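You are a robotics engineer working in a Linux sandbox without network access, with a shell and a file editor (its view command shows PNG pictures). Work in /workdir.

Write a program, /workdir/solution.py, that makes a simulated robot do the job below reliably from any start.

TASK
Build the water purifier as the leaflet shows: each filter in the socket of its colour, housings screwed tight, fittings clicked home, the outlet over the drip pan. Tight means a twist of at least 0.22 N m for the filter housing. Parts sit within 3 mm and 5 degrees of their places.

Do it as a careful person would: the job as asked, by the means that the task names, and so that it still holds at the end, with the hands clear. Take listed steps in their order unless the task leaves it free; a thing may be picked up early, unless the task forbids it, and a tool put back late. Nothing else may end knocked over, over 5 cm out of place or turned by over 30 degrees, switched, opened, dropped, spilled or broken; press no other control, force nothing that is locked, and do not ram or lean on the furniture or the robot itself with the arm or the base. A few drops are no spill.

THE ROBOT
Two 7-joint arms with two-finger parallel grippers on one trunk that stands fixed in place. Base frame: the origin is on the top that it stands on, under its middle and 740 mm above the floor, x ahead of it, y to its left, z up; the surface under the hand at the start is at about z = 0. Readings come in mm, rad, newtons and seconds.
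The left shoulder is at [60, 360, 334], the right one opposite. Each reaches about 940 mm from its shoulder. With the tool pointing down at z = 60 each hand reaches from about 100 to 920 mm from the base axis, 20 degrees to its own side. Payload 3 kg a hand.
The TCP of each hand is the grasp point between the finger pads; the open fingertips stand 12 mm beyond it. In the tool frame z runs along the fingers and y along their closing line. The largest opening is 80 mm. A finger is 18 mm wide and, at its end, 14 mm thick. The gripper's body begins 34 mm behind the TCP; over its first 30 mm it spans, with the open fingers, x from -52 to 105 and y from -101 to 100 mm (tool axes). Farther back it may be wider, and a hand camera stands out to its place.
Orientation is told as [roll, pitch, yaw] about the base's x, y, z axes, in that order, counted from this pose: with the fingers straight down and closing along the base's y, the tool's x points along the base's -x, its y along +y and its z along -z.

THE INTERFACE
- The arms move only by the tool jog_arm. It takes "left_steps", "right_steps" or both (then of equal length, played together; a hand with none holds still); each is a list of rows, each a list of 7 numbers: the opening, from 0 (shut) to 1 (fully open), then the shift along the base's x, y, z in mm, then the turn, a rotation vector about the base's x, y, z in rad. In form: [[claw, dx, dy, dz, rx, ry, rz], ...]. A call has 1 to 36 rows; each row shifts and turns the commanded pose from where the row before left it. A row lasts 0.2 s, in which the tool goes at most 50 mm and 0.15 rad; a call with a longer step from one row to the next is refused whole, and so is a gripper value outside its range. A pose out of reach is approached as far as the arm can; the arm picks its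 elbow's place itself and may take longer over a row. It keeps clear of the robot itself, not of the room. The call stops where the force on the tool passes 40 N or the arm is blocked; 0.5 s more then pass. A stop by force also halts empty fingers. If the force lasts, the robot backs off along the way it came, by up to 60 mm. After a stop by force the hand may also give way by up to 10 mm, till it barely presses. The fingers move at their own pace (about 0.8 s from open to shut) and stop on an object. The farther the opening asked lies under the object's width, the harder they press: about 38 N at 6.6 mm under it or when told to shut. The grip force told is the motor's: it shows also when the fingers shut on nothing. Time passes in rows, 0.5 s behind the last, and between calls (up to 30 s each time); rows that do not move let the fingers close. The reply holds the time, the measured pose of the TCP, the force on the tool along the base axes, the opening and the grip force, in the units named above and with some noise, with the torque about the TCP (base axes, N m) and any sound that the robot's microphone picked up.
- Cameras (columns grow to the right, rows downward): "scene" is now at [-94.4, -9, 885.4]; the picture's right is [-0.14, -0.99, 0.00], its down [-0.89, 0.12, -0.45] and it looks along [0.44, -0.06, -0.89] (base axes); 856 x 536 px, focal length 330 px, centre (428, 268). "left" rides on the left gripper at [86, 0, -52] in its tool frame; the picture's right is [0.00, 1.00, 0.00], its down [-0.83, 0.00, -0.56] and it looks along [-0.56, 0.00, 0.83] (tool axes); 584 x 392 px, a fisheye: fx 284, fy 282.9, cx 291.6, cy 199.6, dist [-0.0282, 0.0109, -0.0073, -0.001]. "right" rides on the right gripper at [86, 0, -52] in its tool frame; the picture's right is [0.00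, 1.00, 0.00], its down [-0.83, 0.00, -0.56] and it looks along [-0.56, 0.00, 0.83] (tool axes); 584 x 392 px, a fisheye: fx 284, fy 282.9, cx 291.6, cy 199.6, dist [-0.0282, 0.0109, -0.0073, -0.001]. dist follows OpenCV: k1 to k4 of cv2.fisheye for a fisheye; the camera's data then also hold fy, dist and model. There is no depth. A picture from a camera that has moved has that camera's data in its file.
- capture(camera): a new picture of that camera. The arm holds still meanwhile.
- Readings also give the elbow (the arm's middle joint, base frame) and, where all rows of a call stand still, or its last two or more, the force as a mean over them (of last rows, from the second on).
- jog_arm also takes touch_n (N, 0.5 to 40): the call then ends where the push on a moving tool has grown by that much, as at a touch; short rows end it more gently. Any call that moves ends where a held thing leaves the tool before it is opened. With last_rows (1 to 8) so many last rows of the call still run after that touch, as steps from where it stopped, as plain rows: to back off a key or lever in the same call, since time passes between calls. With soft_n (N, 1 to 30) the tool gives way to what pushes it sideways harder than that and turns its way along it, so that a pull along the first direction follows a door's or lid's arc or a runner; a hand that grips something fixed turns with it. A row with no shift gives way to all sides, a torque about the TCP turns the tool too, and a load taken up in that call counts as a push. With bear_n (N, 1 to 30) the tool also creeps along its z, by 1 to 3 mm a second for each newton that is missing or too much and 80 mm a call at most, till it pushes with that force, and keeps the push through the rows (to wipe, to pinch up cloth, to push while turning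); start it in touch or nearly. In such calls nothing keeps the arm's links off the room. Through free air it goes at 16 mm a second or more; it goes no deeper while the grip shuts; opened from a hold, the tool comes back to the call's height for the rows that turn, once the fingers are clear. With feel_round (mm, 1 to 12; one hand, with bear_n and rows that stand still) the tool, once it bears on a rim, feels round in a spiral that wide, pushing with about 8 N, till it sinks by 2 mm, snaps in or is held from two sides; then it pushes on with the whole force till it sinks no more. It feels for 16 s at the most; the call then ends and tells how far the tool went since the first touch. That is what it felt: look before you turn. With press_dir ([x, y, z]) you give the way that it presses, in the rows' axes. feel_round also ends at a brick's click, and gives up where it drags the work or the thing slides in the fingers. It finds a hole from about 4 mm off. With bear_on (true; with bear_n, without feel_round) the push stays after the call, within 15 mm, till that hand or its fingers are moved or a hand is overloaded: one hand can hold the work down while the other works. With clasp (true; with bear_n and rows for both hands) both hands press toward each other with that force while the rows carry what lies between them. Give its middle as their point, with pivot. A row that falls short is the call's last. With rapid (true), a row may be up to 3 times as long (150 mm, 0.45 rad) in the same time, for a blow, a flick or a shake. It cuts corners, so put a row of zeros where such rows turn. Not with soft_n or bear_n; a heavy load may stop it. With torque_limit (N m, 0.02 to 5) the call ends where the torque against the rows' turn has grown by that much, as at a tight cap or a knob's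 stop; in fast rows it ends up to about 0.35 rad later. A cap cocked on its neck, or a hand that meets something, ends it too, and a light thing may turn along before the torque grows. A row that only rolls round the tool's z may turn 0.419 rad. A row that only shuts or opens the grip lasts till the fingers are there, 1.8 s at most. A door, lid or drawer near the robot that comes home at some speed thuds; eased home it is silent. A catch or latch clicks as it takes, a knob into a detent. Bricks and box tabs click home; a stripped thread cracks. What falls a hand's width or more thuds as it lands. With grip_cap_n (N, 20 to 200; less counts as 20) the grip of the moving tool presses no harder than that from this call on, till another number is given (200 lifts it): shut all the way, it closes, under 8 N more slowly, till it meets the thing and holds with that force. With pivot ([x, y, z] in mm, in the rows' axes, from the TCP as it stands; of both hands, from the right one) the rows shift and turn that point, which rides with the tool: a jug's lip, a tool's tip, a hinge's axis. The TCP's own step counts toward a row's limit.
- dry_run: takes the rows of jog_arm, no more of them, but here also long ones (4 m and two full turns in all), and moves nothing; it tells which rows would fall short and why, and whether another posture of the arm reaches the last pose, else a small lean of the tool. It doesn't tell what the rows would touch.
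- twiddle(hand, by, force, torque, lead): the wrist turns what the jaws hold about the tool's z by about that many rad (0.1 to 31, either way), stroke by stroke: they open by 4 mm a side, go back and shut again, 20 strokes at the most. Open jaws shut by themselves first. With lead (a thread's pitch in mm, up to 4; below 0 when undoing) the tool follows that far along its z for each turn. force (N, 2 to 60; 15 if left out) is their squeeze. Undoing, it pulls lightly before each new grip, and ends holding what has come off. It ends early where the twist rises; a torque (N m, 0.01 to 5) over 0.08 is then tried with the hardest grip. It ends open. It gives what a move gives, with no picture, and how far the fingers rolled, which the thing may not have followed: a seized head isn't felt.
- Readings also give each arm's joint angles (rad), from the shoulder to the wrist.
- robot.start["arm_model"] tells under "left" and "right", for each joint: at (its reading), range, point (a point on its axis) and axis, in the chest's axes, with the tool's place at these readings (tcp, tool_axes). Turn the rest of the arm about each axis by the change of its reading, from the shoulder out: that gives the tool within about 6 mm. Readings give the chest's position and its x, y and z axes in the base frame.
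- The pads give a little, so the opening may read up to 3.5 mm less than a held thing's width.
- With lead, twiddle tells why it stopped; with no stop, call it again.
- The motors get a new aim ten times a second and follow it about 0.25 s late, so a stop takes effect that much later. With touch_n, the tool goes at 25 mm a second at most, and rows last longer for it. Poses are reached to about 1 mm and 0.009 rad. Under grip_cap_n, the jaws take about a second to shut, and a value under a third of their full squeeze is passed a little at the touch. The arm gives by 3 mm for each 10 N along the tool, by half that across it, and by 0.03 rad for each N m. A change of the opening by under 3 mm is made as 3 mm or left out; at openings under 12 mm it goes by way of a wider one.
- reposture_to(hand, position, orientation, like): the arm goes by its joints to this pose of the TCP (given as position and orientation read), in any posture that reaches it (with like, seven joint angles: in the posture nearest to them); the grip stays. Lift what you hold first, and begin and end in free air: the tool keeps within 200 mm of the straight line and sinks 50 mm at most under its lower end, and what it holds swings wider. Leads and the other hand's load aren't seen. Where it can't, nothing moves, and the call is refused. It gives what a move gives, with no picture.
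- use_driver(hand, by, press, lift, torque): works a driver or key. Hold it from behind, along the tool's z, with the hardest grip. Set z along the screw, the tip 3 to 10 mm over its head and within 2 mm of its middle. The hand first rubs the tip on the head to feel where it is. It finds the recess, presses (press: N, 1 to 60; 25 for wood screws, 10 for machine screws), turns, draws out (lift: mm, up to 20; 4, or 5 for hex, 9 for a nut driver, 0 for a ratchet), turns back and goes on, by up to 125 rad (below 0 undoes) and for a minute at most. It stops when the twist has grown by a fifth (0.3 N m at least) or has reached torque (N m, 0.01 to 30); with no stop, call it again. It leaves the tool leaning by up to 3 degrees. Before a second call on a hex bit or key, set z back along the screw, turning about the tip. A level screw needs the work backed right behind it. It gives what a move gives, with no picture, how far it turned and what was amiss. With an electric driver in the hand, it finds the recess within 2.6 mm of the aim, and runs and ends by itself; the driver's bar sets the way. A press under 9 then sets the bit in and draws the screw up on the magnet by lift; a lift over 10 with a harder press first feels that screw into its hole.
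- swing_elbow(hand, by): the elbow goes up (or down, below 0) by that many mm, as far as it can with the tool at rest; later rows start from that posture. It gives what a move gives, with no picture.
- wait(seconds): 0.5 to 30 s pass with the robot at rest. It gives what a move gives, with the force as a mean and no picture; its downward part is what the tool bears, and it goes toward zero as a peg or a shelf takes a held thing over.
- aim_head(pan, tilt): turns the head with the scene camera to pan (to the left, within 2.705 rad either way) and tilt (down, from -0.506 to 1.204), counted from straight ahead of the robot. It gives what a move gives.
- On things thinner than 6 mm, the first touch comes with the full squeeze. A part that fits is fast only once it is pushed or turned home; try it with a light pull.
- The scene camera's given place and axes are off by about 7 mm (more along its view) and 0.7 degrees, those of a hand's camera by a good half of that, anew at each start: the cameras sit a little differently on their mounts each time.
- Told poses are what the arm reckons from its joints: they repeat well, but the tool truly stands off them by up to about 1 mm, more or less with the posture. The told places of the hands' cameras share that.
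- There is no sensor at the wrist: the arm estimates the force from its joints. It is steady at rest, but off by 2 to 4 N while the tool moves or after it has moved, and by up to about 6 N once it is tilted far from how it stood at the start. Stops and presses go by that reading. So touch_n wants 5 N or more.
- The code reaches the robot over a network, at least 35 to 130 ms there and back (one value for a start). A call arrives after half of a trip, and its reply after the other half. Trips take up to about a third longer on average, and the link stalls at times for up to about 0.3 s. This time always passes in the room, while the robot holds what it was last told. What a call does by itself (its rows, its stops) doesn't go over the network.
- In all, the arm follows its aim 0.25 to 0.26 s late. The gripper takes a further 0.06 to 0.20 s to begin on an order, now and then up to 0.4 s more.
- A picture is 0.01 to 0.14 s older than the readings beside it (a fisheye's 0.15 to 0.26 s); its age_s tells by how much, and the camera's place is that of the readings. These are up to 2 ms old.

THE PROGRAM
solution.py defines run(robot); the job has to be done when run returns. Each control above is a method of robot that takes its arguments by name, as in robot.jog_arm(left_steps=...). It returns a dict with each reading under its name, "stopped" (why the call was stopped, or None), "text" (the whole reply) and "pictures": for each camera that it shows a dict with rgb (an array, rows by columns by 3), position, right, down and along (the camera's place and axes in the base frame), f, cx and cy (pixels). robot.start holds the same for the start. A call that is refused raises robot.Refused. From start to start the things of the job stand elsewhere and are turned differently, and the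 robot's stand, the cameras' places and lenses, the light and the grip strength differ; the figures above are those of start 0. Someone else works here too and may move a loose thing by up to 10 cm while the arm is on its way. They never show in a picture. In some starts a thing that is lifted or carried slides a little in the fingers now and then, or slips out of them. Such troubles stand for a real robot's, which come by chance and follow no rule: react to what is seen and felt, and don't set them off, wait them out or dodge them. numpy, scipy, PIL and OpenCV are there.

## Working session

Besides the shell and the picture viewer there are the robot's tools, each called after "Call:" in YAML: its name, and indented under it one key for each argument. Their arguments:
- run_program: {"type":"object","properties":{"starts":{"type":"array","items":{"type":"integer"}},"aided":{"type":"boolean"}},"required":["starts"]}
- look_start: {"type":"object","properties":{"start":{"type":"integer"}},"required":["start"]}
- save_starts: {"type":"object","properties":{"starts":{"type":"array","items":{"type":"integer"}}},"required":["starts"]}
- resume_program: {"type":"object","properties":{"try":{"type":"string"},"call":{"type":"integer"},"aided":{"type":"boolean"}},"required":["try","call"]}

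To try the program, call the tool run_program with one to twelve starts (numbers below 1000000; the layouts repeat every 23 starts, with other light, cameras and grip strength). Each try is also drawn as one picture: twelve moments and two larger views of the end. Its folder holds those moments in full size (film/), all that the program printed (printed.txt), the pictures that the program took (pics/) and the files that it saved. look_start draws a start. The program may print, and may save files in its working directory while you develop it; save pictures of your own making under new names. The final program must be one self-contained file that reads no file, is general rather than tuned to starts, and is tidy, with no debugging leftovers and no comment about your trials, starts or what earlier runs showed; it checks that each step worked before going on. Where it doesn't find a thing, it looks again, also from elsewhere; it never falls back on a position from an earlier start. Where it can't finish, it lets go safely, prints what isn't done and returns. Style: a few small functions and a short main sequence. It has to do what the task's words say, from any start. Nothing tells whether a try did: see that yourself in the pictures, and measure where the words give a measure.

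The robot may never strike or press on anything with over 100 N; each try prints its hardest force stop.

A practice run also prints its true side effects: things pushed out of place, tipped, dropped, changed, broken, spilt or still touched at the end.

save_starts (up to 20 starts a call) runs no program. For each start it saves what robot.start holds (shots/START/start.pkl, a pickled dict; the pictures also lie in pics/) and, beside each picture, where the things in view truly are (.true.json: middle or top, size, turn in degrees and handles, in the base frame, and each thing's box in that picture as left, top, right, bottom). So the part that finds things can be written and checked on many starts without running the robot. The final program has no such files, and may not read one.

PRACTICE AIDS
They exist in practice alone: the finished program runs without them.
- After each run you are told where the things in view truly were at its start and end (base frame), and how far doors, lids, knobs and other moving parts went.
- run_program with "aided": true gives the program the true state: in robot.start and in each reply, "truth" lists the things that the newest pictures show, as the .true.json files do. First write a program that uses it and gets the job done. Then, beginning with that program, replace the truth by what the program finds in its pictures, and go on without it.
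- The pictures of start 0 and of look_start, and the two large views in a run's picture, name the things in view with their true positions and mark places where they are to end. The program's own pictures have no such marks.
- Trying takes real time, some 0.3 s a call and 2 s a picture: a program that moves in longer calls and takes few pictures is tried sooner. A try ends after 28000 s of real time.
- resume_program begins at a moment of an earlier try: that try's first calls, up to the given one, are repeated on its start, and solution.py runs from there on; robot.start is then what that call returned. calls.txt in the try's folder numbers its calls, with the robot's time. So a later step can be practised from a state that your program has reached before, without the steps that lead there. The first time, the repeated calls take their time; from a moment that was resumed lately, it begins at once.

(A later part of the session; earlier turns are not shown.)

```bash
cd /workdir; ls src; wc -l src/*.py; cat src/00_head.py src/05_dev.py src/20_arm.py src/30_kit.py
```

```text
00_head.py
05_dev.py
10_geom.py
20_arm.py
30_kit.py
35_view.py
40_plan.py
50_robot.py
60_fit.py
65_find.py
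70_survey.py
75_search.py
80_choose.py
85_handle.py
88_seat.py
90_build.py
    21 src/00_head.py
    39 src/05_dev.py
   116 src/10_geom.py
   110 src/20_arm.py
   137 src/30_kit.py
   100 src/35_view.py
   125 src/40_plan.py
   182 src/50_robot.py
   217 src/60_fit.py
   140 src/65_find.py
   156 src/70_survey.py
   141 src/75_search.py
   125 src/80_choose.py
   181 src/85_handle.py
   132 src/88_seat.py
   190 src/90_build.py
  2112 total
import contextlib
import itertools
import re

import cv2
import numpy as np
from numpy.linalg import inv, norm
from scipy.spatial.distance import cdist
from scipy.spatial.transform import Rotation


class Trouble(Exception):
    """A step did not go as planned."""


class Blocked(Trouble):
    """No hand can get at a part, or bring it on."""

    def __init__(self, why, part):
        super().__init__(why)
        self.part = part
import pickle
COUNT = [0]; TAG = []
import os
def log(*a, **k): print(*a, **k, flush=True, **({'file': open('log.txt', 'a')} if '/runs/' in os.getcwd() else {}))
def dump(cell, name, reply, balls):
    COUNT[0] += 1
    pickle.dump(dict(name=name, reply=reply, balls=balls, reading=cell.reading, tag=TAG[:], base=cell.base.pose, parts=[(p.pose, p.seat) for p in cell.parts],
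        loads={a.side: (cell.parts.index(a.load), a.held, a.hold) for a in cell.arms if a.load}, cams={n: (c.mount, c.woods) for n, c in cell.cameras.items()}), open(f'p{COUNT[0]:03d}.pkl', 'wb'))
OFFERS = []
def p6(T): return np.r_[T[:3, 3], np.degrees(rotvec(T))]
def save(cell, name='state.pkl'):
    pickle.dump(dict(middle=cell.middle, base=cell.base.pose, leaflet=cell.leaflet.pose, parts=[(p.pose, p.seat) for p in cell.parts],
                     cams={n: (c.mount, c.woods) for n, c in cell.cameras.items()}), open(name, 'wb'))
def load(cell, name):
    s = pickle.load(open(name, 'rb')); cell.middle = s['middle']; cell.base.pose = s['base']; cell.bounds.append(walls(cell.middle))
    cell.leaflet.pose = s['leaflet']; cell.parts = [Thing(k.shape, p, 3, k) for k, (p, _) in zip(KIT, s['parts'])]
    for p, (_, seat) in zip(cell.parts, s['parts']): p.seat = seat
    for n, (m, w) in s['cams'].items(): cell.cameras[n].mount, cell.cameras[n].woods = m, w
TRUTH = []
def off(cell, part):
    """estimate minus truth, where the truth is told"""
    T = [t for t in TRUTH if norm(t['centre'] - part.middle) < 30]
    return 'err ' + str((part.middle - min(T, key=lambda t: norm(t['centre'] - part.middle))['centre']).round(1)) if T else ''
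_dump = dump
def dump(cell, name, reply, balls):
    _dump(cell, name, reply, balls); TRUTH[:] = reply.get('truth') or []
def say(arm, tag, ref=None):
    r = arm.cell.reading; lines = [l for l in r['text'].split('\n') if not l.startswith(('left', 'right', 'time', 'chest', 'head ', 'stopped'))]
    log('   ', tag, 't%.0f' % r['time'], p6(inv(ref) @ arm.tool @ arm.held) if ref is not None else '', 'F', arm.read('force'), 'M', arm.read('moment'), 'gap', arm.read('finger_gap'), r['stopped'], lines)
def truth_at(cell, seat, reach=25):
    for t in TRUTH:
        c = apply(inv(cell.base.pose @ seat), np.array([t['centre']], float))[0]
        if norm(c[:2]) < reach and 'base' not in t['name']: log('    truth', t['name'], c, 'yaw', t['yaw'], 'tilt', t['tilt'], t['foot_top_z'])
def note(cell, name, arguments):
    r = cell.reading; lines = [l for l in r['text'].split('\n') if l.startswith('heard')]
    if lines or r['stopped'] and 'as much as was asked' not in r['stopped']: log('    *', name, 't%.0f' % r['time'], (r['stopped'] or '')[:150], lines)
def base_off(cell, near):
    T = [t for t in TRUTH if 'base' in t['name']]
    return 'true ' + str((np.array(T[0]['centre'][:2]) - cell.base.pose[:2, 3]).round(1)) + ' %.1f' % ((T[0]['yaw'] - np.degrees(rotvec(cell.base.pose)[2]) + 90) % 180 - 90) if T else ''


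# ---------------------------------------------------------------- the arms' build

LIMITS = np.array([[-2.862, -1.727, -2.862, .105, -2.862, -.575, -3.647],
                   [2.862, 1.727, 2.862, 3.036, 2.862, 3.124, 2.076]])
SHOULDER, UPPER_ARM, FOREARM, HAND = np.array([(60, -360, 334), (82.5, 0, 316), (-82.5, 0, 384), (-88, 0, 207)])
MIRROR = {'right': np.eye(4), 'left': np.diag([1., -1, 1, 1])}
DOWN = np.diag([-1., 1, -1, 1])
EASY = np.array([0, 0, 0, 2., 0, 1.1, 0])
PARKED = np.array([0, -.9, 0, 2.1, 0, 1.3, 0])
LINK_BALLS = [np.array(balls, float) for balls in (
    [(0, 0, -160, 66), (0, 0, -90, 66), (0, 62, 0, 68), (0, -62, 0, 68)],
    [(0, 0, 70, 68), (0, 0, 150, 64)],
    [(0, 0, 215, 62), (45, 0, 275, 66), (82.5, 52, 316, 62), (82.5, -52, 316, 62)],
    [(-50, 0, 50, 66), (-82.5, 0, 105, 60)],
    [(0, 0, -230, 58), (0, 35, -175, 50), (0, 75, -125, 38), (0, 88, -70, 40), (0, 80, 0, 54), (0, 30, 0, 54)],
    [(0, 0, 0, 52), (-45, 0, 0, 52), (-88, 0, -38, 48), (-88, 0, 20, 48), (-88, 0, 70, 48)])]


def link_frames(side, q):
    """The frames of the six links and of the tool, for one posture or a stack of them."""
    R = list(itertools.accumulate((rot(2 - i % 2, q[..., i]) for i in range(7)), np.matmul))
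    elbow = SHOULDER + R[2] @ UPPER_ARM
    wrist = elbow + R[3] @ FOREARM
    origins = [SHOULDER, SHOULDER, SHOULDER, elbow, wrist, wrist, wrist + R[5] @ HAND]
    frames = [MIRROR[side] @ frame(p, axes) for p, axes in zip(origins, R)]
    return frames[:6], frames[6] @ MIRROR[side]


def postures(side, tools, steps=48):
    """All postures for a stack of tool poses, found by stepping the last joint, and the pose that each is for."""
    tools = MIRROR[side] @ tools @ MIRROR[side]
    index = np.repeat(np.arange(len(tools)), steps)
    q7 = np.tile(np.linspace(*LIMITS[:, 6], steps), len(tools))
    R6 = tools[index, :3, :3] @ rot(2, -q7)
    v = np.einsum('nji,nj->ni', R6, SHOULDER - tools[index, :3, 3]) + HAND
    a, b = norm(UPPER_ARM), norm(FOREARM)
    with np.errstate(invalid='ignore'):
        q4 = np.arccos(((v ** 2).sum(1) - a * a - b * b) / (2 * a * b))
        q4 += np.arctan2(UPPER_ARM[0], UPPER_ARM[2]) - np.arctan2(FOREARM[0], FOREARM[2])
        u = -FOREARM - rot(1, -q4) @ UPPER_ARM
        spread = np.arccos(u[:, 2] / np.hypot(v[:, 0], v[:, 2]))
    found = []
    for bend in (spread, -spread):
        q6 = (np.arctan2(-v[:, 0], v[:, 2]) + bend + 1.8) % (2 * np.pi) - 1.8
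        k = np.flatnonzero((q6 > LIMITS[0, 5]) & (q6 < LIMITS[1, 5]))
        w = np.einsum('nij,nj->ni', rot(1, q6[k]), v[k])
        q5 = np.angle(u[k, 0] * (w[:, 0] - 1j * w[:, 1]))
        R = R6[k] @ rot(1, -q6[k]) @ rot(2, -q5) @ rot(1, -q4[k])
        for s in (1, -1):
            q1, q3 = np.arctan2(s * R[:, 1, 2], s * R[:, 0, 2]), np.arctan2(s * R[:, 2, 1], -s * R[:, 2, 0])
            found.append(np.c_[q1, s * np.arccos(R[:, 2, 2].clip(-1, 1)), q3, q4[k], q5, q6[k], q7[k], index[k]])
    found = np.vstack(found)
    found = found[(leeway(found[:, :7]) > .08) & (np.abs(found[:, [0, 2]]).sum(1) < np.pi)]
    return found[:, :7], found[:, 7].astype(int)


def leeway(q):
    return np.minimum(q - LIMITS[0], LIMITS[1] - q).min(-1)


def strain(q):
    """How awkward postures are: far from the easy one, near a joint's end or nearly stretched out."""
    return ((q - EASY) ** 2 @ [.1, .1, .25, .05, .15, .1, .05] + 30 * np.maximum(0, .35 - leeway(q)) ** 2
            + 20 * np.maximum(0, .9 - q[..., 3]) ** 2)


def hand_balls(opening):
    """Balls (x, y, z, radius) that fill the hand, in the tool frame."""
    grid, y = itertools.product, opening / 2
    fingers = [(x, side * (y + out), z, r) for side in (-1, 1) for xs, outs, z, r in (
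        ((-7, 7), (2, 12), 10, 2), ((-7, 7), (12,), 1, 2), ((0,), (7,), 0, 9), ((0,), (10,), -14, 12), ((0,), (13,), -28, 13))
        for x, out in grid(xs, outs)]
    body = [*grid((-10, 10), np.linspace(-91, 91, 13), [-44], [10]), *grid([0], np.linspace(-80, 80, 7), [-62], [23]),
            *grid([0], np.linspace(-76, 76, 5), [-86], [28]), (0, 0, -122, 46), *grid([0], (-62, 62), [-128], [30])]
    plug = [*grid([-48], (-13, 13), (-49, -77), [4]), (-36, 0, -63, 18)]
    camera = [(x, s, z, 3) for (x, z), s in grid(((102, -62), (92, -49), (78, -59), (88, -73)), (-10, 10))]
    return np.array(fingers + body + plug + camera + [(90, 0, -61, 14), (64, 0, -74, 12), (42, 0, -80, 12)], float)


def carry(T, balls):
    centres = apply(T, balls[..., :3])
    return np.concatenate([centres, np.broadcast_to(balls[..., 3:], centres.shape[:-1] + (1,))], -1)


def arm_balls(side, q, in_hand):
    """The balls of the links, from the shoulder out, and of the hand with its load."""
    links, tool = link_frames(side, q)
    return [carry(T, balls) for T, balls in zip(links, LINK_BALLS)] + [carry(tool, in_hand)]


def ball_gap(a, b):
    a, b = a[..., None, :], b[..., None, :, :]
    return (norm(a[..., :3] - b[..., :3], axis=-1) - a[..., 3] - b[..., 3]).min((-1, -2))


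def follow(side, q, tools):
    """The postures nearest to q that reach the tool poses, and whether they do."""
    goal = MIRROR[side] @ tools @ MIRROR[side]
    for _ in range(8):
        links, tool = link_frames('right', q)
        axes = np.stack([T[..., :3, 2 - i % 2] for i, T in enumerate(links + [tool])], -2)
        levers = np.stack([(tool - T)[..., :3, 3] for T in links + [tool]], -2)
        J = np.concatenate([np.cross(axes, levers) / 300, axes], -1)
        miss = np.concatenate([(goal - tool)[..., :3, 3] / 300, rotvec(goal @ inv(tool))], -1)
        yielding = J * np.clip(np.minimum(q - LIMITS[0], LIMITS[1] - q) / .4, .02, 1)[..., None] ** 2
        step = yielding @ np.linalg.solve(np.swapaxes(J, -1, -2) @ yielding + 1e-5 * np.eye(6), miss[..., None])
        q = q + step[..., 0] / np.maximum(1, 2 * np.abs(step).max(-2))
    return q, (norm(miss, axis=-1) < 1e-3) & (leeway(q) > .05)


# ---------------------------------------------------------------- the kit

WOOD, WHITE, DARK, BLUE, GREEN, BEIGE, CLEAR, STEEL = range(8)
CHROME = WOOD
TABLE = np.array([850, 1400])
TOP = 40
RIM = 62
SOCKETS = {'sediment': (-135, BEIGE), 'carbon': (-45, DARK), 'membrane': (45, BLUE), 'mineral': (135, GREEN)}
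SEATS = [shift(x, 52, TOP) for x, _ in SOCKETS.values()]
JUMPER_SEATS = [shift(x, -8, TOP) for x in (-90, 0, 90)]
GAUGE_SEAT, KNOB_SEAT, OUTLET_SEAT, PAN_SEAT = (shift(x, y, TOP) for x, y in
                                                ((-140, -58), (-60, -58), (45, -58), (125, -61)))
HALF_TURN = turn(2, [0, np.pi])
ALL_ROUND = turn(2, np.arange(24) * np.pi / 12)
QUARTER = np.pi / 2
FIRM = 200


def base_shape():
    pegs = [seat @ shift(x) for seat in JUMPER_SEATS for x in (-20, 20)] + [GAUGE_SEAT, KNOB_SEAT, OUTLET_SEAT]
    tray = [((36.3, -31.1, 0), (39.1, 31.1, 5)), ((14, 28.3, 0), (36.3, 31.1, 5)), ((-36.3, 28.3, 0), (-14, 31.1, 5))]
    return ([box(WHITE, (-189.4, -99.4, 2), (189.4, 99.4, TOP - 2), step=8), box(WHITE, (-188, -98, 9), (188, 98, TOP), step=500)]
            + [lathe(colour, [(23.1, 0), (23.1, RIM - TOP)], seat, 18.5) for seat, (_, colour) in zip(SEATS, SOCKETS.values())]
            + [lathe(STEEL, [(4.5, 0), (4.5, 8.5)], peg) for peg in pegs]
            + [box(WHITE, low, high, PAN_SEAT @ T, 4) for low, high in tray for T in HALF_TURN])


def tip_depth(tilt):
    """How far the fingers' lowest corner lies under the TCP of a tilted hand."""
    return 12 * np.cos(tilt) + 9 * abs(np.sin(tilt))


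def grasp(spin, tilt, height, back=0.):
    """A tool pose in a part's frame; with a positive tilt the hand leans so that its camera rises."""
    return turn(2, spin) @ shift(back * np.sign(tilt), 0, height) @ turn(1, tilt) @ DOWN


def low_grasps(spin, tips, tilts):
    """Grasps from above whose fingertips stay at the given height."""
    return [grasp(spin, t, tips + tip_depth(t)) for t in np.radians(tilts)]


def side_grasps(spin, height, axis_height, tilts):
    """Grasps of a part that may lie on its side, drawn back so that the fingertips then clear the table."""
    return [grasp(spin, t, height, max(0, 2 + tip_depth(QUARTER - abs(t)) - axis_height)) for t in np.radians(tilts)]


def lying(height, slope=0.):
    return shift(z=height) @ turn(0, QUARTER + slope)


def lying_grasps(x, z, tilts):
    """Grasps from above of a lying jumper, with the fingers closing along its sockets."""
    return [inv(lying(9.5, .03)) @ T @ G for T in shift(x, -z) @ HALF_TURN for G in low_grasps(0, 2.5, tilts)]


def pinches(axis, *centres):
    """Grasps from every side, deep and shallow, that close along an axis (0, 1, 2) of a part about these points."""
    line = (turn(2, QUARTER), np.eye(4), turn(0, QUARTER))[axis]
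    return [frame(centre) @ line @ turn(1, tilt) @ DOWN @ shift(z=-back)
            for centre in centres for tilt in np.radians(range(0, 360, 15)) for back in (1, 7)]


class Kind:
    """A sort of part: its shape, its turns that look alike, its usual and its spare grasps by their width in the jaws,
    its ways to rest, the squeeze in N that it takes, and the blur in mm with which a picture shows its foot in the hand."""

    def __init__(self, name, shape, alike, usual, spare, rests=(), leans=(0,), squeeze=FIRM, blur=2.5):
        self.name, self.shape, self.alike, self.leans = name, shape, alike, turn(0, leans)
        self.rests, self.squeeze, self.blur = np.array([np.eye(4), *rests]), squeeze, blur
        usual, spare = ([(width, G) for width, grasps in grips.items() for G in grasps if self.fits(width, G)]
                        for grips in (usual, spare))
        self.usual, (self.widths, self.grasps) = len(usual), map(np.array, zip(*usual, *spare))
        self.points = np.vstack([solid.edges[:, :3] for solid in shape])
        self.middle = (self.points.min(0) + self.points.max(0)) / 2
        points = self.points[np.unique(np.round(self.points / 14), axis=0, return_index=True)[1]]
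        self.balls = np.c_[points, np.full(len(points), 3.)]

    def fits(self, width, grasp):
        hands = (hand_balls(min(80, width + play)) for play in (PLAY, 9))
        return any((distance(self.shape, inv(grasp), hand[:, :3]) > hand[:, 3] + 1).all() for hand in hands)


def outlet_shape():
    bends = [(0, 26), (0, 111.5), (4.2, 121.8), (14.5, 126), (68, 126), (73, 124), (75, 119), (75, 109)]
    return ([lathe(WHITE, [(20.1, 0), (21.1, 1), (21.1, 12), (20.1, 13)]), lathe(WHITE, [(11, 13), (11, 23), (8, 26)])]
            + [rod(STEEL, (x, 0, z), (u, 0, w), 3.7) for (x, z), (u, w) in zip(bends, bends[1:])])


PLAY = 15
TILTS = (0, -12, 15, -22, 30, -29, 42, 52)
BASE = base_shape()
LEAFLET = [box(WHITE, (-210, 0, 4), (210, 3, 301), turn(0, -.52), 8), box(WHITE, (-205, 15, 0), (205, 150, 21), step=40)]
GASKET = Kind('gasket', [lathe(DARK, [(27.5, 0), (28.5, 1), (28.5, 7), (27.5, 8)], bore=24)], ALL_ROUND,
              {4.8: [shift(y=y) @ G for y in (-25.3, 25.3) for G in low_grasps(0, 3.5, [0]) + low_grasps(0, 2.2, TILTS[1:])]},
              {4.8: pinches(1, (0, -25.3, 4), (0, 25.3, 4)), 8: pinches(2, (-25, 0, 4), (25, 0, 4))},
              squeeze=20, blur=1.5)
FILTERS = [Kind(name + ' filter', [lathe(WHITE, [(18, 0), (18, 15)]), lathe(colour, [(17, 15), (17, 94.3), (15.3, 96)])],
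                ALL_ROUND, {34: side_grasps(0, 82, 17, (0, -20, 20, -40, 40, -60, 60, -90, 75, 90))},
                {34: pinches(1, (0, 0, 30), (0, 0, 55), (0, 0, 82))}, [lying(18, .01)])
           for name, (_, colour) in SOCKETS.items()]
HOUSING = Kind('housing', [lathe(CLEAR, [(26.6, 0), (26.6, 80)]), lathe(WHITE, [(28.7, 80), (28.7, 98.5), (26.2, 101)])], ALL_ROUND,
               {57: side_grasps(0, 90, 28, (0, -20, 20, -30, -40, -50, -60, -75, -90, -110, 45, 60, 75, 90, 110, 130)),
                53: side_grasps(0, 50, 27, (-70, -90, -110, 70, 90, 110)) + side_grasps(0, 18, 27, (-90, -115, 90, 115))},
               {57: pinches(1, (0, 0, 90)), 53: pinches(1, (0, 0, 14), (0, 0, 38), (0, 0, 62))}, [lying(26.6, -.025)], blur=6)
JUMPER = Kind('jumper', [solid for x in (-20, 20) for solid in (
                  lathe(WHITE, [(9.5, 0), (9.5, 11.2)], shift(x), 5, 1.7), lathe(WHITE, [(8.5, 11.2), (8.5, 26.3), (5.3, 30)], shift(x), step=1.7))]
              + [rod(BLUE, (-11, 0, 20.4), (11, 0, 20.4), 5)], HALF_TURN,
              {57: [grasp(QUARTER, t, 19) for t in np.radians((0, -12, 12, -24))]
               + side_grasps(QUARTER, 21.5, 9.5, (-40, -45, -55, -70, -90, -112, 55, 60, 75, 90, 112, 130)),
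               30: lying_grasps(20, 15, (0, -22, 22, 45)) + lying_grasps(-20, 15, (0, -22, 22, 45)), 10: lying_grasps(0, 20.4, [0])},
              {58: pinches(0, (0, 0, 5), (0, 0, 15), (0, 0, 22)), 19: pinches(0, (-20, 0, 3), (20, 0, 3)),
               18: pinches(1, (-20, 0, 15), (20, 0, 15)), 30: pinches(2, (-20, 0, 15), (20, 0, 15))},
              [lying(9.5, .03)], leans=(0, -.22, .22), squeeze=20, blur=2)
KNOB = Kind('knob', [lathe(BLUE, [(16, 0), (16, 9)], bore=5), lathe(BLUE, [(16, 9), (16, 17.5), (13.5, 20)])], ALL_ROUND,
            {32: low_grasps(0, 5, TILTS)}, {32: pinches(1, (0, 0, 10)), 20: pinches(2, (-5, 0, 10), (5, 0, 10))}, blur=2)
GAUGE = Kind('gauge', [lathe(CHROME, [(11, 0), (11, 14)], bore=5), lathe(CHROME, [(20, 14), (20, 24.6)]), lathe(WHITE, [(19, 24.6), (18.6, 26)])],
             ALL_ROUND, {40: low_grasps(0, 10, TILTS) + [G @ shift(z=-6) for G in low_grasps(0, 12, (-35, 55))]},
             {40: pinches(1, (0, 0, 19)), 26: pinches(2, (0, 0, 13))})
PAN = Kind('drip pan', [box(STEEL, (-35.5, -27.5, 0), (35.5, 27.5, 2.8))]
           + [box(STEEL, low, (35.5, 27.5, 18), T) for low in ((-35.5, 24.7, 0), (32.7, -27.5, 0)) for T in HALF_TURN],
           HALF_TURN, {71: low_grasps(QUARTER, 7, TILTS), 55: low_grasps(0, 7, TILTS)},
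           {71: pinches(0, (0, -14, 9), (0, 0, 9), (0, 14, 9)), 55: pinches(1, (-22, 0, 9), (0, 0, 9), (22, 0, 9))}, blur=2)
GRID = Kind('drip grid', [box(BLUE, (-31, 20, 0), (31, 23, 20), T) for T in HALF_TURN]
            + [box(BLUE, (x - 1.7, -20, 16), (x + 1.7, 20, 20)) for x in np.linspace(-29.3, 29.3, 8)],
            HALF_TURN, {62: low_grasps(QUARTER, 14, TILTS[:5]), 46: low_grasps(0, 14, TILTS[:5])},
            {62: pinches(0, (0, -14, 15), (0, 14, 15)), 46: pinches(1, (-18, 0, 12), (0, 0, 12), (18, 0, 12))}, blur=1.5)
OUTLET = Kind('outlet', outlet_shape(), HALF_TURN[:1],
              {9: [T @ G for T in HALF_TURN for z in (55, 95) for G in side_grasps(QUARTER, z, 21.7 - z / 8, (-42, -55, -70, -90, 55, 70, 90))]
               + [grasp(spin, t, 123) for spin in (0, np.pi) for t in np.radians((0, -20, 20))]},
              {9: [T @ G for T in ALL_ROUND[::3] for G in pinches(1, (0, 0, 45), (0, 0, 80))[::2]]
               + [G @ T for T in HALF_TURN for axis in (1, 2) for G in pinches(axis, (40, 0, 126))[::2]]},
              [T @ lying(21.7, .125) @ T for T in HALF_TURN])
KIT = [GASKET] * 4 + FILTERS + [HOUSING] * 4 + [JUMPER] * 3 + [KNOB, GAUGE, PAN, GRID, OUTLET]
PLAINEST_FIRST = FILTERS + [GRID, KNOB, HOUSING, JUMPER, OUTLET, GAUGE, PAN, GASKET]
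```

```bash
cd /workdir; cat src/35_view.py src/60_fit.py
```

```text
# ---------------------------------------------------------------- pictures

EYE = frame((86, 0, -52), rot(1, -.5991) @ rot(2, QUARTER))
WOOD_RGB = np.array([90, 61, 39.])


def sample(image, uv, how=cv2.INTER_LINEAR):
    return cv2.remap(image, uv.astype(np.float32), None, how)


def ramp(value, low, high):
    return np.clip((value - low) / (high - low), 0, 1)


def likeness(rgb):
    """How much pixels look like each of the kit's colours, from 0 to 1."""
    r, light, b = np.moveaxis(np.log(np.maximum(rgb, 0) + 6), -1, 0)
    red, blue = r - light - .04, b - light + .07
    plain = ramp(np.hypot(red, blue), .24, .08)
    pale = plain * ramp(light, 3.95, 4.3)
    beige = ramp(-blue - red, .02, .07) * ramp(np.abs(red - .03), .16, .08) * ramp(light, 4, 4.4)
    return np.stack([ramp(red, .06, .17) * ramp(light, 3.3, 3.7), pale * (.6 + .4 * ramp(light, 4.6, 4.85)),
                     np.maximum(plain * ramp(light, 4.3, 4), ramp(light, 4, 3.5) * ramp(red, -.2, -.1)),
                     ramp(blue - red, .1, .5), ramp(-red - blue, .2, .6) * ramp(red, 0, -.15), beige,
                     np.maximum(pale * (1 - .4 * ramp(light, 4.65, 4.9)), .5 * ramp(np.hypot(red, blue), .42, .3) * ramp(light, 3.7, 4)),
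                     ramp(np.hypot(red, blue), .3, .12)], -1)


class Camera:
    """What is learnt about a camera: how it sits on its mount and how it renders colour."""

    def __init__(self):
        self.mount, self.woods = np.eye(4), []

    def move(self, T):
        self.mount = self.mount @ T

    def gain(self, rgb):
        r, g, b = np.moveaxis(rgb, -1, 0)
        wood = rgb[(r > 1.25 * g) & (g > 1.15 * b) & (r > 35)]
        if len(self.woods) < 5 and len(wood) > 8000:
            self.woods.append(np.median(wood, 0))
        return WOOD_RGB / np.mean(self.woods or [WOOD_RGB], 0)


class View:
    """A picture with its lens, its place and the pixels that the robot itself hides."""

    def __init__(self, picture, camera, robot_balls):
        self.lens, self.camera = picture, camera
        rgb = picture['rgb'].astype(np.float32)
        self.rgb = (rgb * camera.gain(rgb)).astype(np.float32)
        axes = np.array([picture[k] for k in ('right', 'down', 'along')]).T
        self.told = frame(picture['position'], Rotation.from_matrix(axes).as_matrix())
        self.open = np.zeros(rgb.shape[:2], np.uint8)
        self.open[3:-3, 3:-3] = 1
        if 'dist' in picture:
            self.open &= cv2.circle(0 * self.open, (round(picture['cx']), round(picture['cy'])), 280, 1, -1)
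        rim = np.c_[np.cos(np.arange(16) * np.pi / 8), np.sin(np.arange(16) * np.pi / 8)]
        for ball in carry(inv(self.pose), robot_balls):
            centre, radius = ball[:3], 1.15 * ball[3] + 2
            if norm(centre) > max(45, radius) and centre[2] > -radius:
                across = np.linalg.svd(centre[None])[2][1:]
                outline = self.pixels(centre * np.sqrt(1 - (radius / norm(centre)) ** 2) + radius * rim @ across)
                cv2.fillPoly(self.open, [outline.clip(-5000, 5000).astype(np.int32)], 0)

    @property
    def pose(self):
        return self.told @ self.camera.mount

    def move(self, T):
        self.told = self.told @ T

    def pixels(self, p):
        """Where points in the camera's frame show."""
        lens = self.lens
        r = np.hypot(p[..., 0], p[..., 1]) + 1e-9
        t = np.arctan2(r, p[..., 2])
        bent = t * np.polyval([*lens['dist'][::-1], 1], np.minimum(t * t, 2)) if 'dist' in lens else np.tan(t.clip(0, 1.5))
        return p[..., :2] * (bent / r)[..., None] * (lens['f'], lens.get('fy', lens['f'])) + (lens['cx'], lens['cy'])

    def project(self, points):
        return self.pixels(apply(inv(self.pose), points))

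    def cover(self, things, rim=5):
        """The pixels that the things take up, and a rim round them."""
        mask = np.zeros_like(self.open)
        for thing in things:
            for solid in thing.shape:
                outline = self.project(apply(thing.pose, solid.edges[:, :3])).astype(np.int32)
                cv2.fillConvexPoly(mask, cv2.convexHull(outline), 1)
        return cv2.dilate(mask, np.ones((rim, rim), np.uint8))


def viewpoints(target, distance, slants):
    """Tool poses from which a hand's camera has the target in the clear part of its picture."""
    eye = shift(z=distance) @ turn(1, -.15) @ frame(R=[[0, 1, 0], [1, 0, 0], [0, 0, -1]])
    return (frame(target) @ ALL_ROUND[:, None] @ turn(1, slants) @ eye @ inv(EYE)).reshape(-1, 4, 4)


# ---------------------------------------------------------------- fitting shapes to pictures

FLAT = (20, 20, .15, .001, .001, .3)


class Sight:
    """The edges of a thing that a picture should show, with nothing before them."""

    def __init__(self, view, thing, others=()):
        self.view, self.thing = view, thing
        edges = np.vstack([np.c_[solid.edges, np.full(len(solid.edges), solid.colour)] for solid in thing.shape])
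        T = inv(view.pose) @ thing.pose
        ray = unit(inv(T)[:3, 3] - edges[:, :3])
        first, second = ((edges[:, k:k + 3] * ray).sum(1) > 0 for k in (6, 9))
        keep = np.flatnonzero((first != second) | (first & second & (edges[:, 12] > 0)))
        whole = len(keep)
        keep = keep[sample(view.open, view.pixels(apply(T, edges[None, keep, :3])), cv2.INTER_NEAREST)[0] > 0]
        framed = len(keep) / whole
        keep = keep[::len(keep) // 900 + 1]
        path = edges[keep, None, :3] + ray[keep, None] * np.geomspace(.8, 110, 28)[:, None]
        clear = distance(thing.shape, np.eye(4), path).min(1, initial=1) > -.25
        bare = clear.sum()
        if len(others) and len(keep):
            path = apply(thing.pose, edges[keep, None, :3] + ray[keep, None] * np.geomspace(3, 330, 30)[:, None])
            before = norm(path - view.pose[:3, 3], axis=-1)
            room = Clutter(others, reach=0).room(np.concatenate([path, 0 * path[..., :1]], -1))
            clear &= ((room > 0) | (before > np.minimum.accumulate(before, 1))).all(1)
        self.edges, self.outline = edges[keep[clear]], (first != second)[keep[clear]]
        self.inside, self.clear = view.cover([thing], 1), framed * clear.sum() / max(bare, 1)
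        self.support = self.seen = self.agreement = 0.

    def measure(self, width):
        """For each edge sample: how far off, in pixels, the picture has it, how surely, and how a shift moves it."""
        T, pixels = inv(self.view.pose) @ self.thing.pose, self.view.pixels
        p = apply(T, self.edges[:, :3])
        uv = pixels(p)
        slope = np.stack([pixels(p + .1 * axis) - uv for axis in np.eye(3)], -1) * 10
        along, outward = (np.einsum('nij,nj->ni', slope, v @ T[:3, :3].T)
                          for v in (self.edges[:, 3:6], self.edges[:, 6:9] + self.edges[:, 9:12]))
        across = unit(along)[:, ::-1] * (1, -1)
        across *= np.where((across * outward).sum(1) < 0, -1, 1)[:, None]
        steps = np.arange(-2 * np.ceil(2.5 * width) - 7, 2 * np.ceil(2.5 * width) + 8) / 2
        lines = uv[:, None] + steps[:, None] * across[:, None]
        rgb = sum(sample(self.view.rgb, lines + k * unit(along)[:, None], cv2.INTER_CUBIC) for k in (-1, 0, 1)) / 3
        chrome = self.edges[:, 13] == CHROME
        own = likeness(rgb)[np.arange(len(p)), :, np.where(chrome, STEEL, self.edges[:, 13]).astype(int)]
        inner, outer, steps = own[:, :-8], own[:, 8:], steps[4:-4]
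        contrast = norm(rgb[:, 5:-3] - rgb[:, 3:-5], axis=-1)
        gate = np.where(self.outline[:, None], .05 + .3 * inner + ramp(inner - outer, 0, .5), .05 + .3 * np.maximum(inner, outer))
        peaks = np.zeros_like(contrast)
        peaks[:, 1:-1] = (contrast[:, 1:-1] >= contrast[:, :-2]) & (contrast[:, 1:-1] > contrast[:, 2:])
        strength = peaks * gate * contrast / (contrast + 12)
        i, k = np.arange(len(p)), (strength * np.exp(-.5 * (steps / width) ** 2)).argmax(1).clip(1, len(steps) - 2)
        a, b, c = (contrast[i, k + j] for j in (-1, 0, 1))
        offsets = steps[k] + np.clip(.25 * (c - a) / np.maximum(2 * b - a - c, 1e-3), -.25, .25)
        length = np.minimum(1, norm(along, axis=1)) * (1 - .7 * chrome)
        middle = len(steps) // 2
        rim = length * self.outline * (sample(self.inside, (uv + 3 * across)[None], cv2.INTER_NEAREST)[0] == 0)
        self.seen = rim.sum()
        sharp = (np.abs(offsets) < 1) * ramp(b, 4, 12) * inner[:, middle]
        self.support = rim @ np.maximum(ramp((inner - outer)[:, middle], 0, .5), .7 * sharp) / (self.seen + 1e-9)
        self.agreement = (length * (np.abs(offsets) < 1) * ramp(b, 2, 8)).sum() / length.sum()
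        return offsets, strength[i, k] * length, p, np.einsum('ni,nij->nj', across, slope)


def fit(sights, unknowns, widths):
    """Moves the unknowns till the edges lie on those in the pictures, searching ever more narrowly.

    An unknown is a thing, a camera or a view, with its six spreads and the frame they count in (for a thing)."""
    sights = [sight for sight in sights if len(sight.edges) > 8]
    prior = np.concatenate([spreads for _, spreads, _ in unknowns]) ** -2.
    total = np.zeros(len(prior))
    for width in widths if sights else ():
        rows = []
        for sight in sights:
            offsets, weights, p, pull = sight.measure(width)
            J = np.zeros((len(p), len(unknowns), 6))
            for k, (unknown, _, F) in enumerate(unknowns):
                if unknown is sight.thing:
                    T = inv(F) @ sight.view.pose
                    J[:, k] = np.c_[pull @ T[:3, :3].T, np.cross(apply(T, p), pull @ T[:3, :3].T)]
                elif unknown in (sight.view, sight.view.camera):
                    J[:, k] = -np.c_[pull, np.cross(p, pull)]
            rows.append(np.c_[offsets, weights, J.reshape(len(p), -1)])
        rows, step = np.vstack(rows), np.zeros(len(prior))
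        offsets, J = rows[:, 0], rows[:, 2:]
        for scale in (2, 1.2, .8, .6, .5, .5):
            weighted = J.T * rows[:, 1] / (1 + ((offsets - J @ step) / (scale * width)) ** 2) ** 2 / width ** 2
            step = np.linalg.solve(weighted @ J + np.diag(prior), weighted @ offsets - prior * total)
        total += step
        for (unknown, _, F), move in zip(unknowns, step.reshape(-1, 6)):
            if F is None:
                unknown.move(nudge(move))
            else:
                unknown.pose = F @ nudge(move) @ inv(F) @ unknown.pose


def settle(thing, views, others, spreads=FLAT, widths=(5, 4, 3, 2, 1.5, 1, 1), about=None):
    """Fits a thing's pose to the pictures; tells what share of its outline they bear out."""
    others, before = [other for other in others if other is not thing], thing.pose
    for stage in (widths[:-3], widths[-3:]):
        sights = [Sight(view, thing, others) for view in views]
        fit(sights, [(thing, spreads, frame(thing.middle) if about is None else about)], stage)
    if thing.kind and thing.kind.alike is ALL_ROUND:
        thing.pose = thing.pose @ turn(2, -rotvec(inv(before) @ thing.pose)[2])
    thing.seen, thing.sights = sum(sight.seen for sight in sights), sights
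    return sum(sight.seen * (.75 * sight.support + .25 * sight.agreement) for sight in sights) / (thing.seen + 5)


# ---------------------------------------------------------------- finding things

class Chart:
    """What colours the pictures agree on, in layers over a part of the table."""

    def __init__(self, views, known, low, high, heights=(4, 11, 18, 25.5, 44, 68, 94), cell=4.):
        self.heights, self.cell = np.array(heights, float), cell
        grid = np.meshgrid(self.heights, *(np.arange(a - 25 * cell, b + 25 * cell, cell) for a, b in zip(low, high)), indexing='ij')
        self.points = np.stack(grid[1:] + grid[:1], -1).astype(np.float32)
        points = self.points.reshape(-1, self.points.shape[2], 3)
        votes, total = np.zeros(points.shape[:2] + (8,), np.float32), np.zeros(points.shape[:2], np.float32)
        free = np.zeros_like(total)
        for view in views:
            p = apply(inv(view.pose).astype(np.float32), points)
            uv, colours = view.pixels(p), likeness(cv2.GaussianBlur(view.rgb, (0, 0), .6))
            usable = sample(view.open & ~view.cover(known), uv, cv2.INTER_NEAREST)
            seen = np.dstack([sample(np.ascontiguousarray(half), uv) for half in (colours[..., :4], colours[..., 4:])])
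            weight = usable * (400 / norm(p, axis=-1).clip(300)) ** 4
            votes += seen * weight[..., None]
            total += weight
            free = np.maximum(free, usable * seen[..., WOOD])
        votes /= total[..., None] + .02
        votes[..., WOOD] = np.where(total < .02, .5, (votes[..., WOOD] + free) / 2)
        self.votes = votes.reshape(self.points.shape[:3] + (8,))
        inner = ((self.points[0, ..., :2] > low) & (self.points[0, ..., :2] < high)).all(-1)
        bare = np.minimum(self.votes[0, ..., WOOD], 1.1 - self.votes[-1, ..., WHITE])
        self.cells = np.flatnonzero(inner & (cv2.erode(bare, np.ones((round(60 / cell),) * 2)) < .6))

    def probes(self, shape, pose, reach):
        """Points within a shape and round it, with the colours that they should have and their weights."""
        span = np.arange(-reach, reach, self.cell / 2)
        points = np.stack(np.meshgrid(span, span, np.r_[1.5, self.heights], indexing='ij'), -1)
        gaps = np.array([solid.distance(apply(inv(pose), points)) for solid in shape])
        gap, colour = gaps.min(0), np.array([solid.colour for solid in shape])[gaps.argmin(0)]
        around = (gap.min(2, keepdims=True) > self.cell) & (gap < 2.5 * self.cell) & (points[..., 2] > 2)
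        groups = [(gap < .5) & (colour == c) & (points[..., 2] > 2) for c in np.unique(colour) if c != CHROME]
        groups = [(points[g], colour[g]) for g in groups if g.any()] + [(points[around], colour[around] * WOOD)]
        picks = [np.random.default_rng(0).permutation(len(c))[:70] for _, c in groups]
        shares = np.array([len(c) for _, c in groups[:-1]]) ** .3
        weights = np.concatenate([np.full(len(k), w / len(k)) for k, w in zip(picks, [*shares / shares.sum(), 1])])
        return *(np.concatenate([group[i][k] for group, k in zip(groups, picks)]) for i in (0, 1)), weights

    def matches(self, shape, pose, reach, yaws, count):
        """The poses on the table that fit a shape best, with their scores; pose has it resting about the origin."""
        points, colours, weights = self.probes(shape, pose, reach)
        _, rows, columns, _ = self.votes.shape
        layers = np.abs(points[:, 2:] - self.heights).argmin(1) * rows * columns
        scores = []
        for yaw in yaws:
            steps = np.round(points @ rot(2, yaw)[:2].T / self.cell).astype(int) @ (columns, 1)
            offsets = (layers + steps) * 8 + colours
            scores.append(sum(w * self.votes.take(8 * self.cells + k, mode='clip') for w, k in zip(weights, offsets)) - 1)
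        scores, places, found = np.array(scores), self.points[0].reshape(-1, 3)[self.cells] * (1, 1, 0), []
        while len(found) < count and scores.size and scores.max() > .1:
            i, k = np.unravel_index(scores.argmax(), scores.shape)
            found.append((scores[i, k], frame(places[k], rot(2, yaws[i])) @ pose))
            scores[np.ix_(np.cos(yaws - yaws[i]) > .5, norm(places - places[k], axis=1) < 25)] = 0
        return found


def upright(pose):
    return pose[2, 2] > .9


def centred(kind, rest):
    return shift(*-apply(rest, kind.middle[None])[0, :2]) @ rest


def candidates(chart, kind, rest, count):
    pose, turns = centred(kind, rest), len(kind.alike) if upright(rest) else 1
    reach = norm(apply(pose, kind.balls[:, :3])[:, :2], axis=1).max()
    return chart.matches(kind.shape, pose, reach + 12, np.arange(0, 2 * np.pi / turns, 7 / reach if turns < 3 else 7), count)


def overlaps(thing, others):
    balls = carry(thing.pose, thing.kind.balls) * (1, 1, 1, 0)
    return any(distance(other.shape, other.pose, balls[:, :3]).min() < -2 or other.kind and norm(other.middle - thing.middle) < 24
               for other in others if norm(other.middle - thing.middle) < 350)


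def nearest_views(views, point, count):
    """The views that show a point best: from close by, well within the picture and not behind the robot."""
    def flaw(view):
        spots = point + 25 * np.r_[np.eye(3)[:2], -np.eye(3)[:2], np.zeros((1, 3))]
        shown = sample(view.open, view.project(spots)[None], cv2.INTER_NEAREST).mean()
        return norm(view.pose[:3, 3] - point) / (shown + .01)
    return sorted(views, key=flaw)[:count]


def recognise(views, known, lost, low, high):
    """Gives the lost parts the poses at which the pictures show such parts, where they do."""
    chart, known = Chart(views, known, low, high), list(known)
    for kind in PLAINEST_FIRST:
        wanted, offers = [part for part in lost if part.kind is kind], []
        for rest in kind.rests if wanted else ():
            matches = [(score, Thing(kind.shape, pose, 0, kind)) for score, pose in candidates(chart, kind, rest, 16)]
            for score, guess in [match for match in matches if not overlaps(match[1], known)][:2 * len(wanted) + 2]:
                if sum(merit > score + .9 for merit, _, _ in offers) < len(wanted):
                    support = settle(guess, nearest_views(views, guess.middle, 3), known, widths=(3, 2, 2, 1.5, 1, 1))
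                    offers.append((score + support, support, guess))
        for merit, support, guess in sorted(offers, key=lambda offer: -offer[0]):
            taken = wanted and support > .5 and not overlaps(guess, known)
            OFFERS.append((guess, merit - support, support, bool(taken)))
            if taken:
                known.append(wanted.pop())
                known[-1].pose = guess.pose
```

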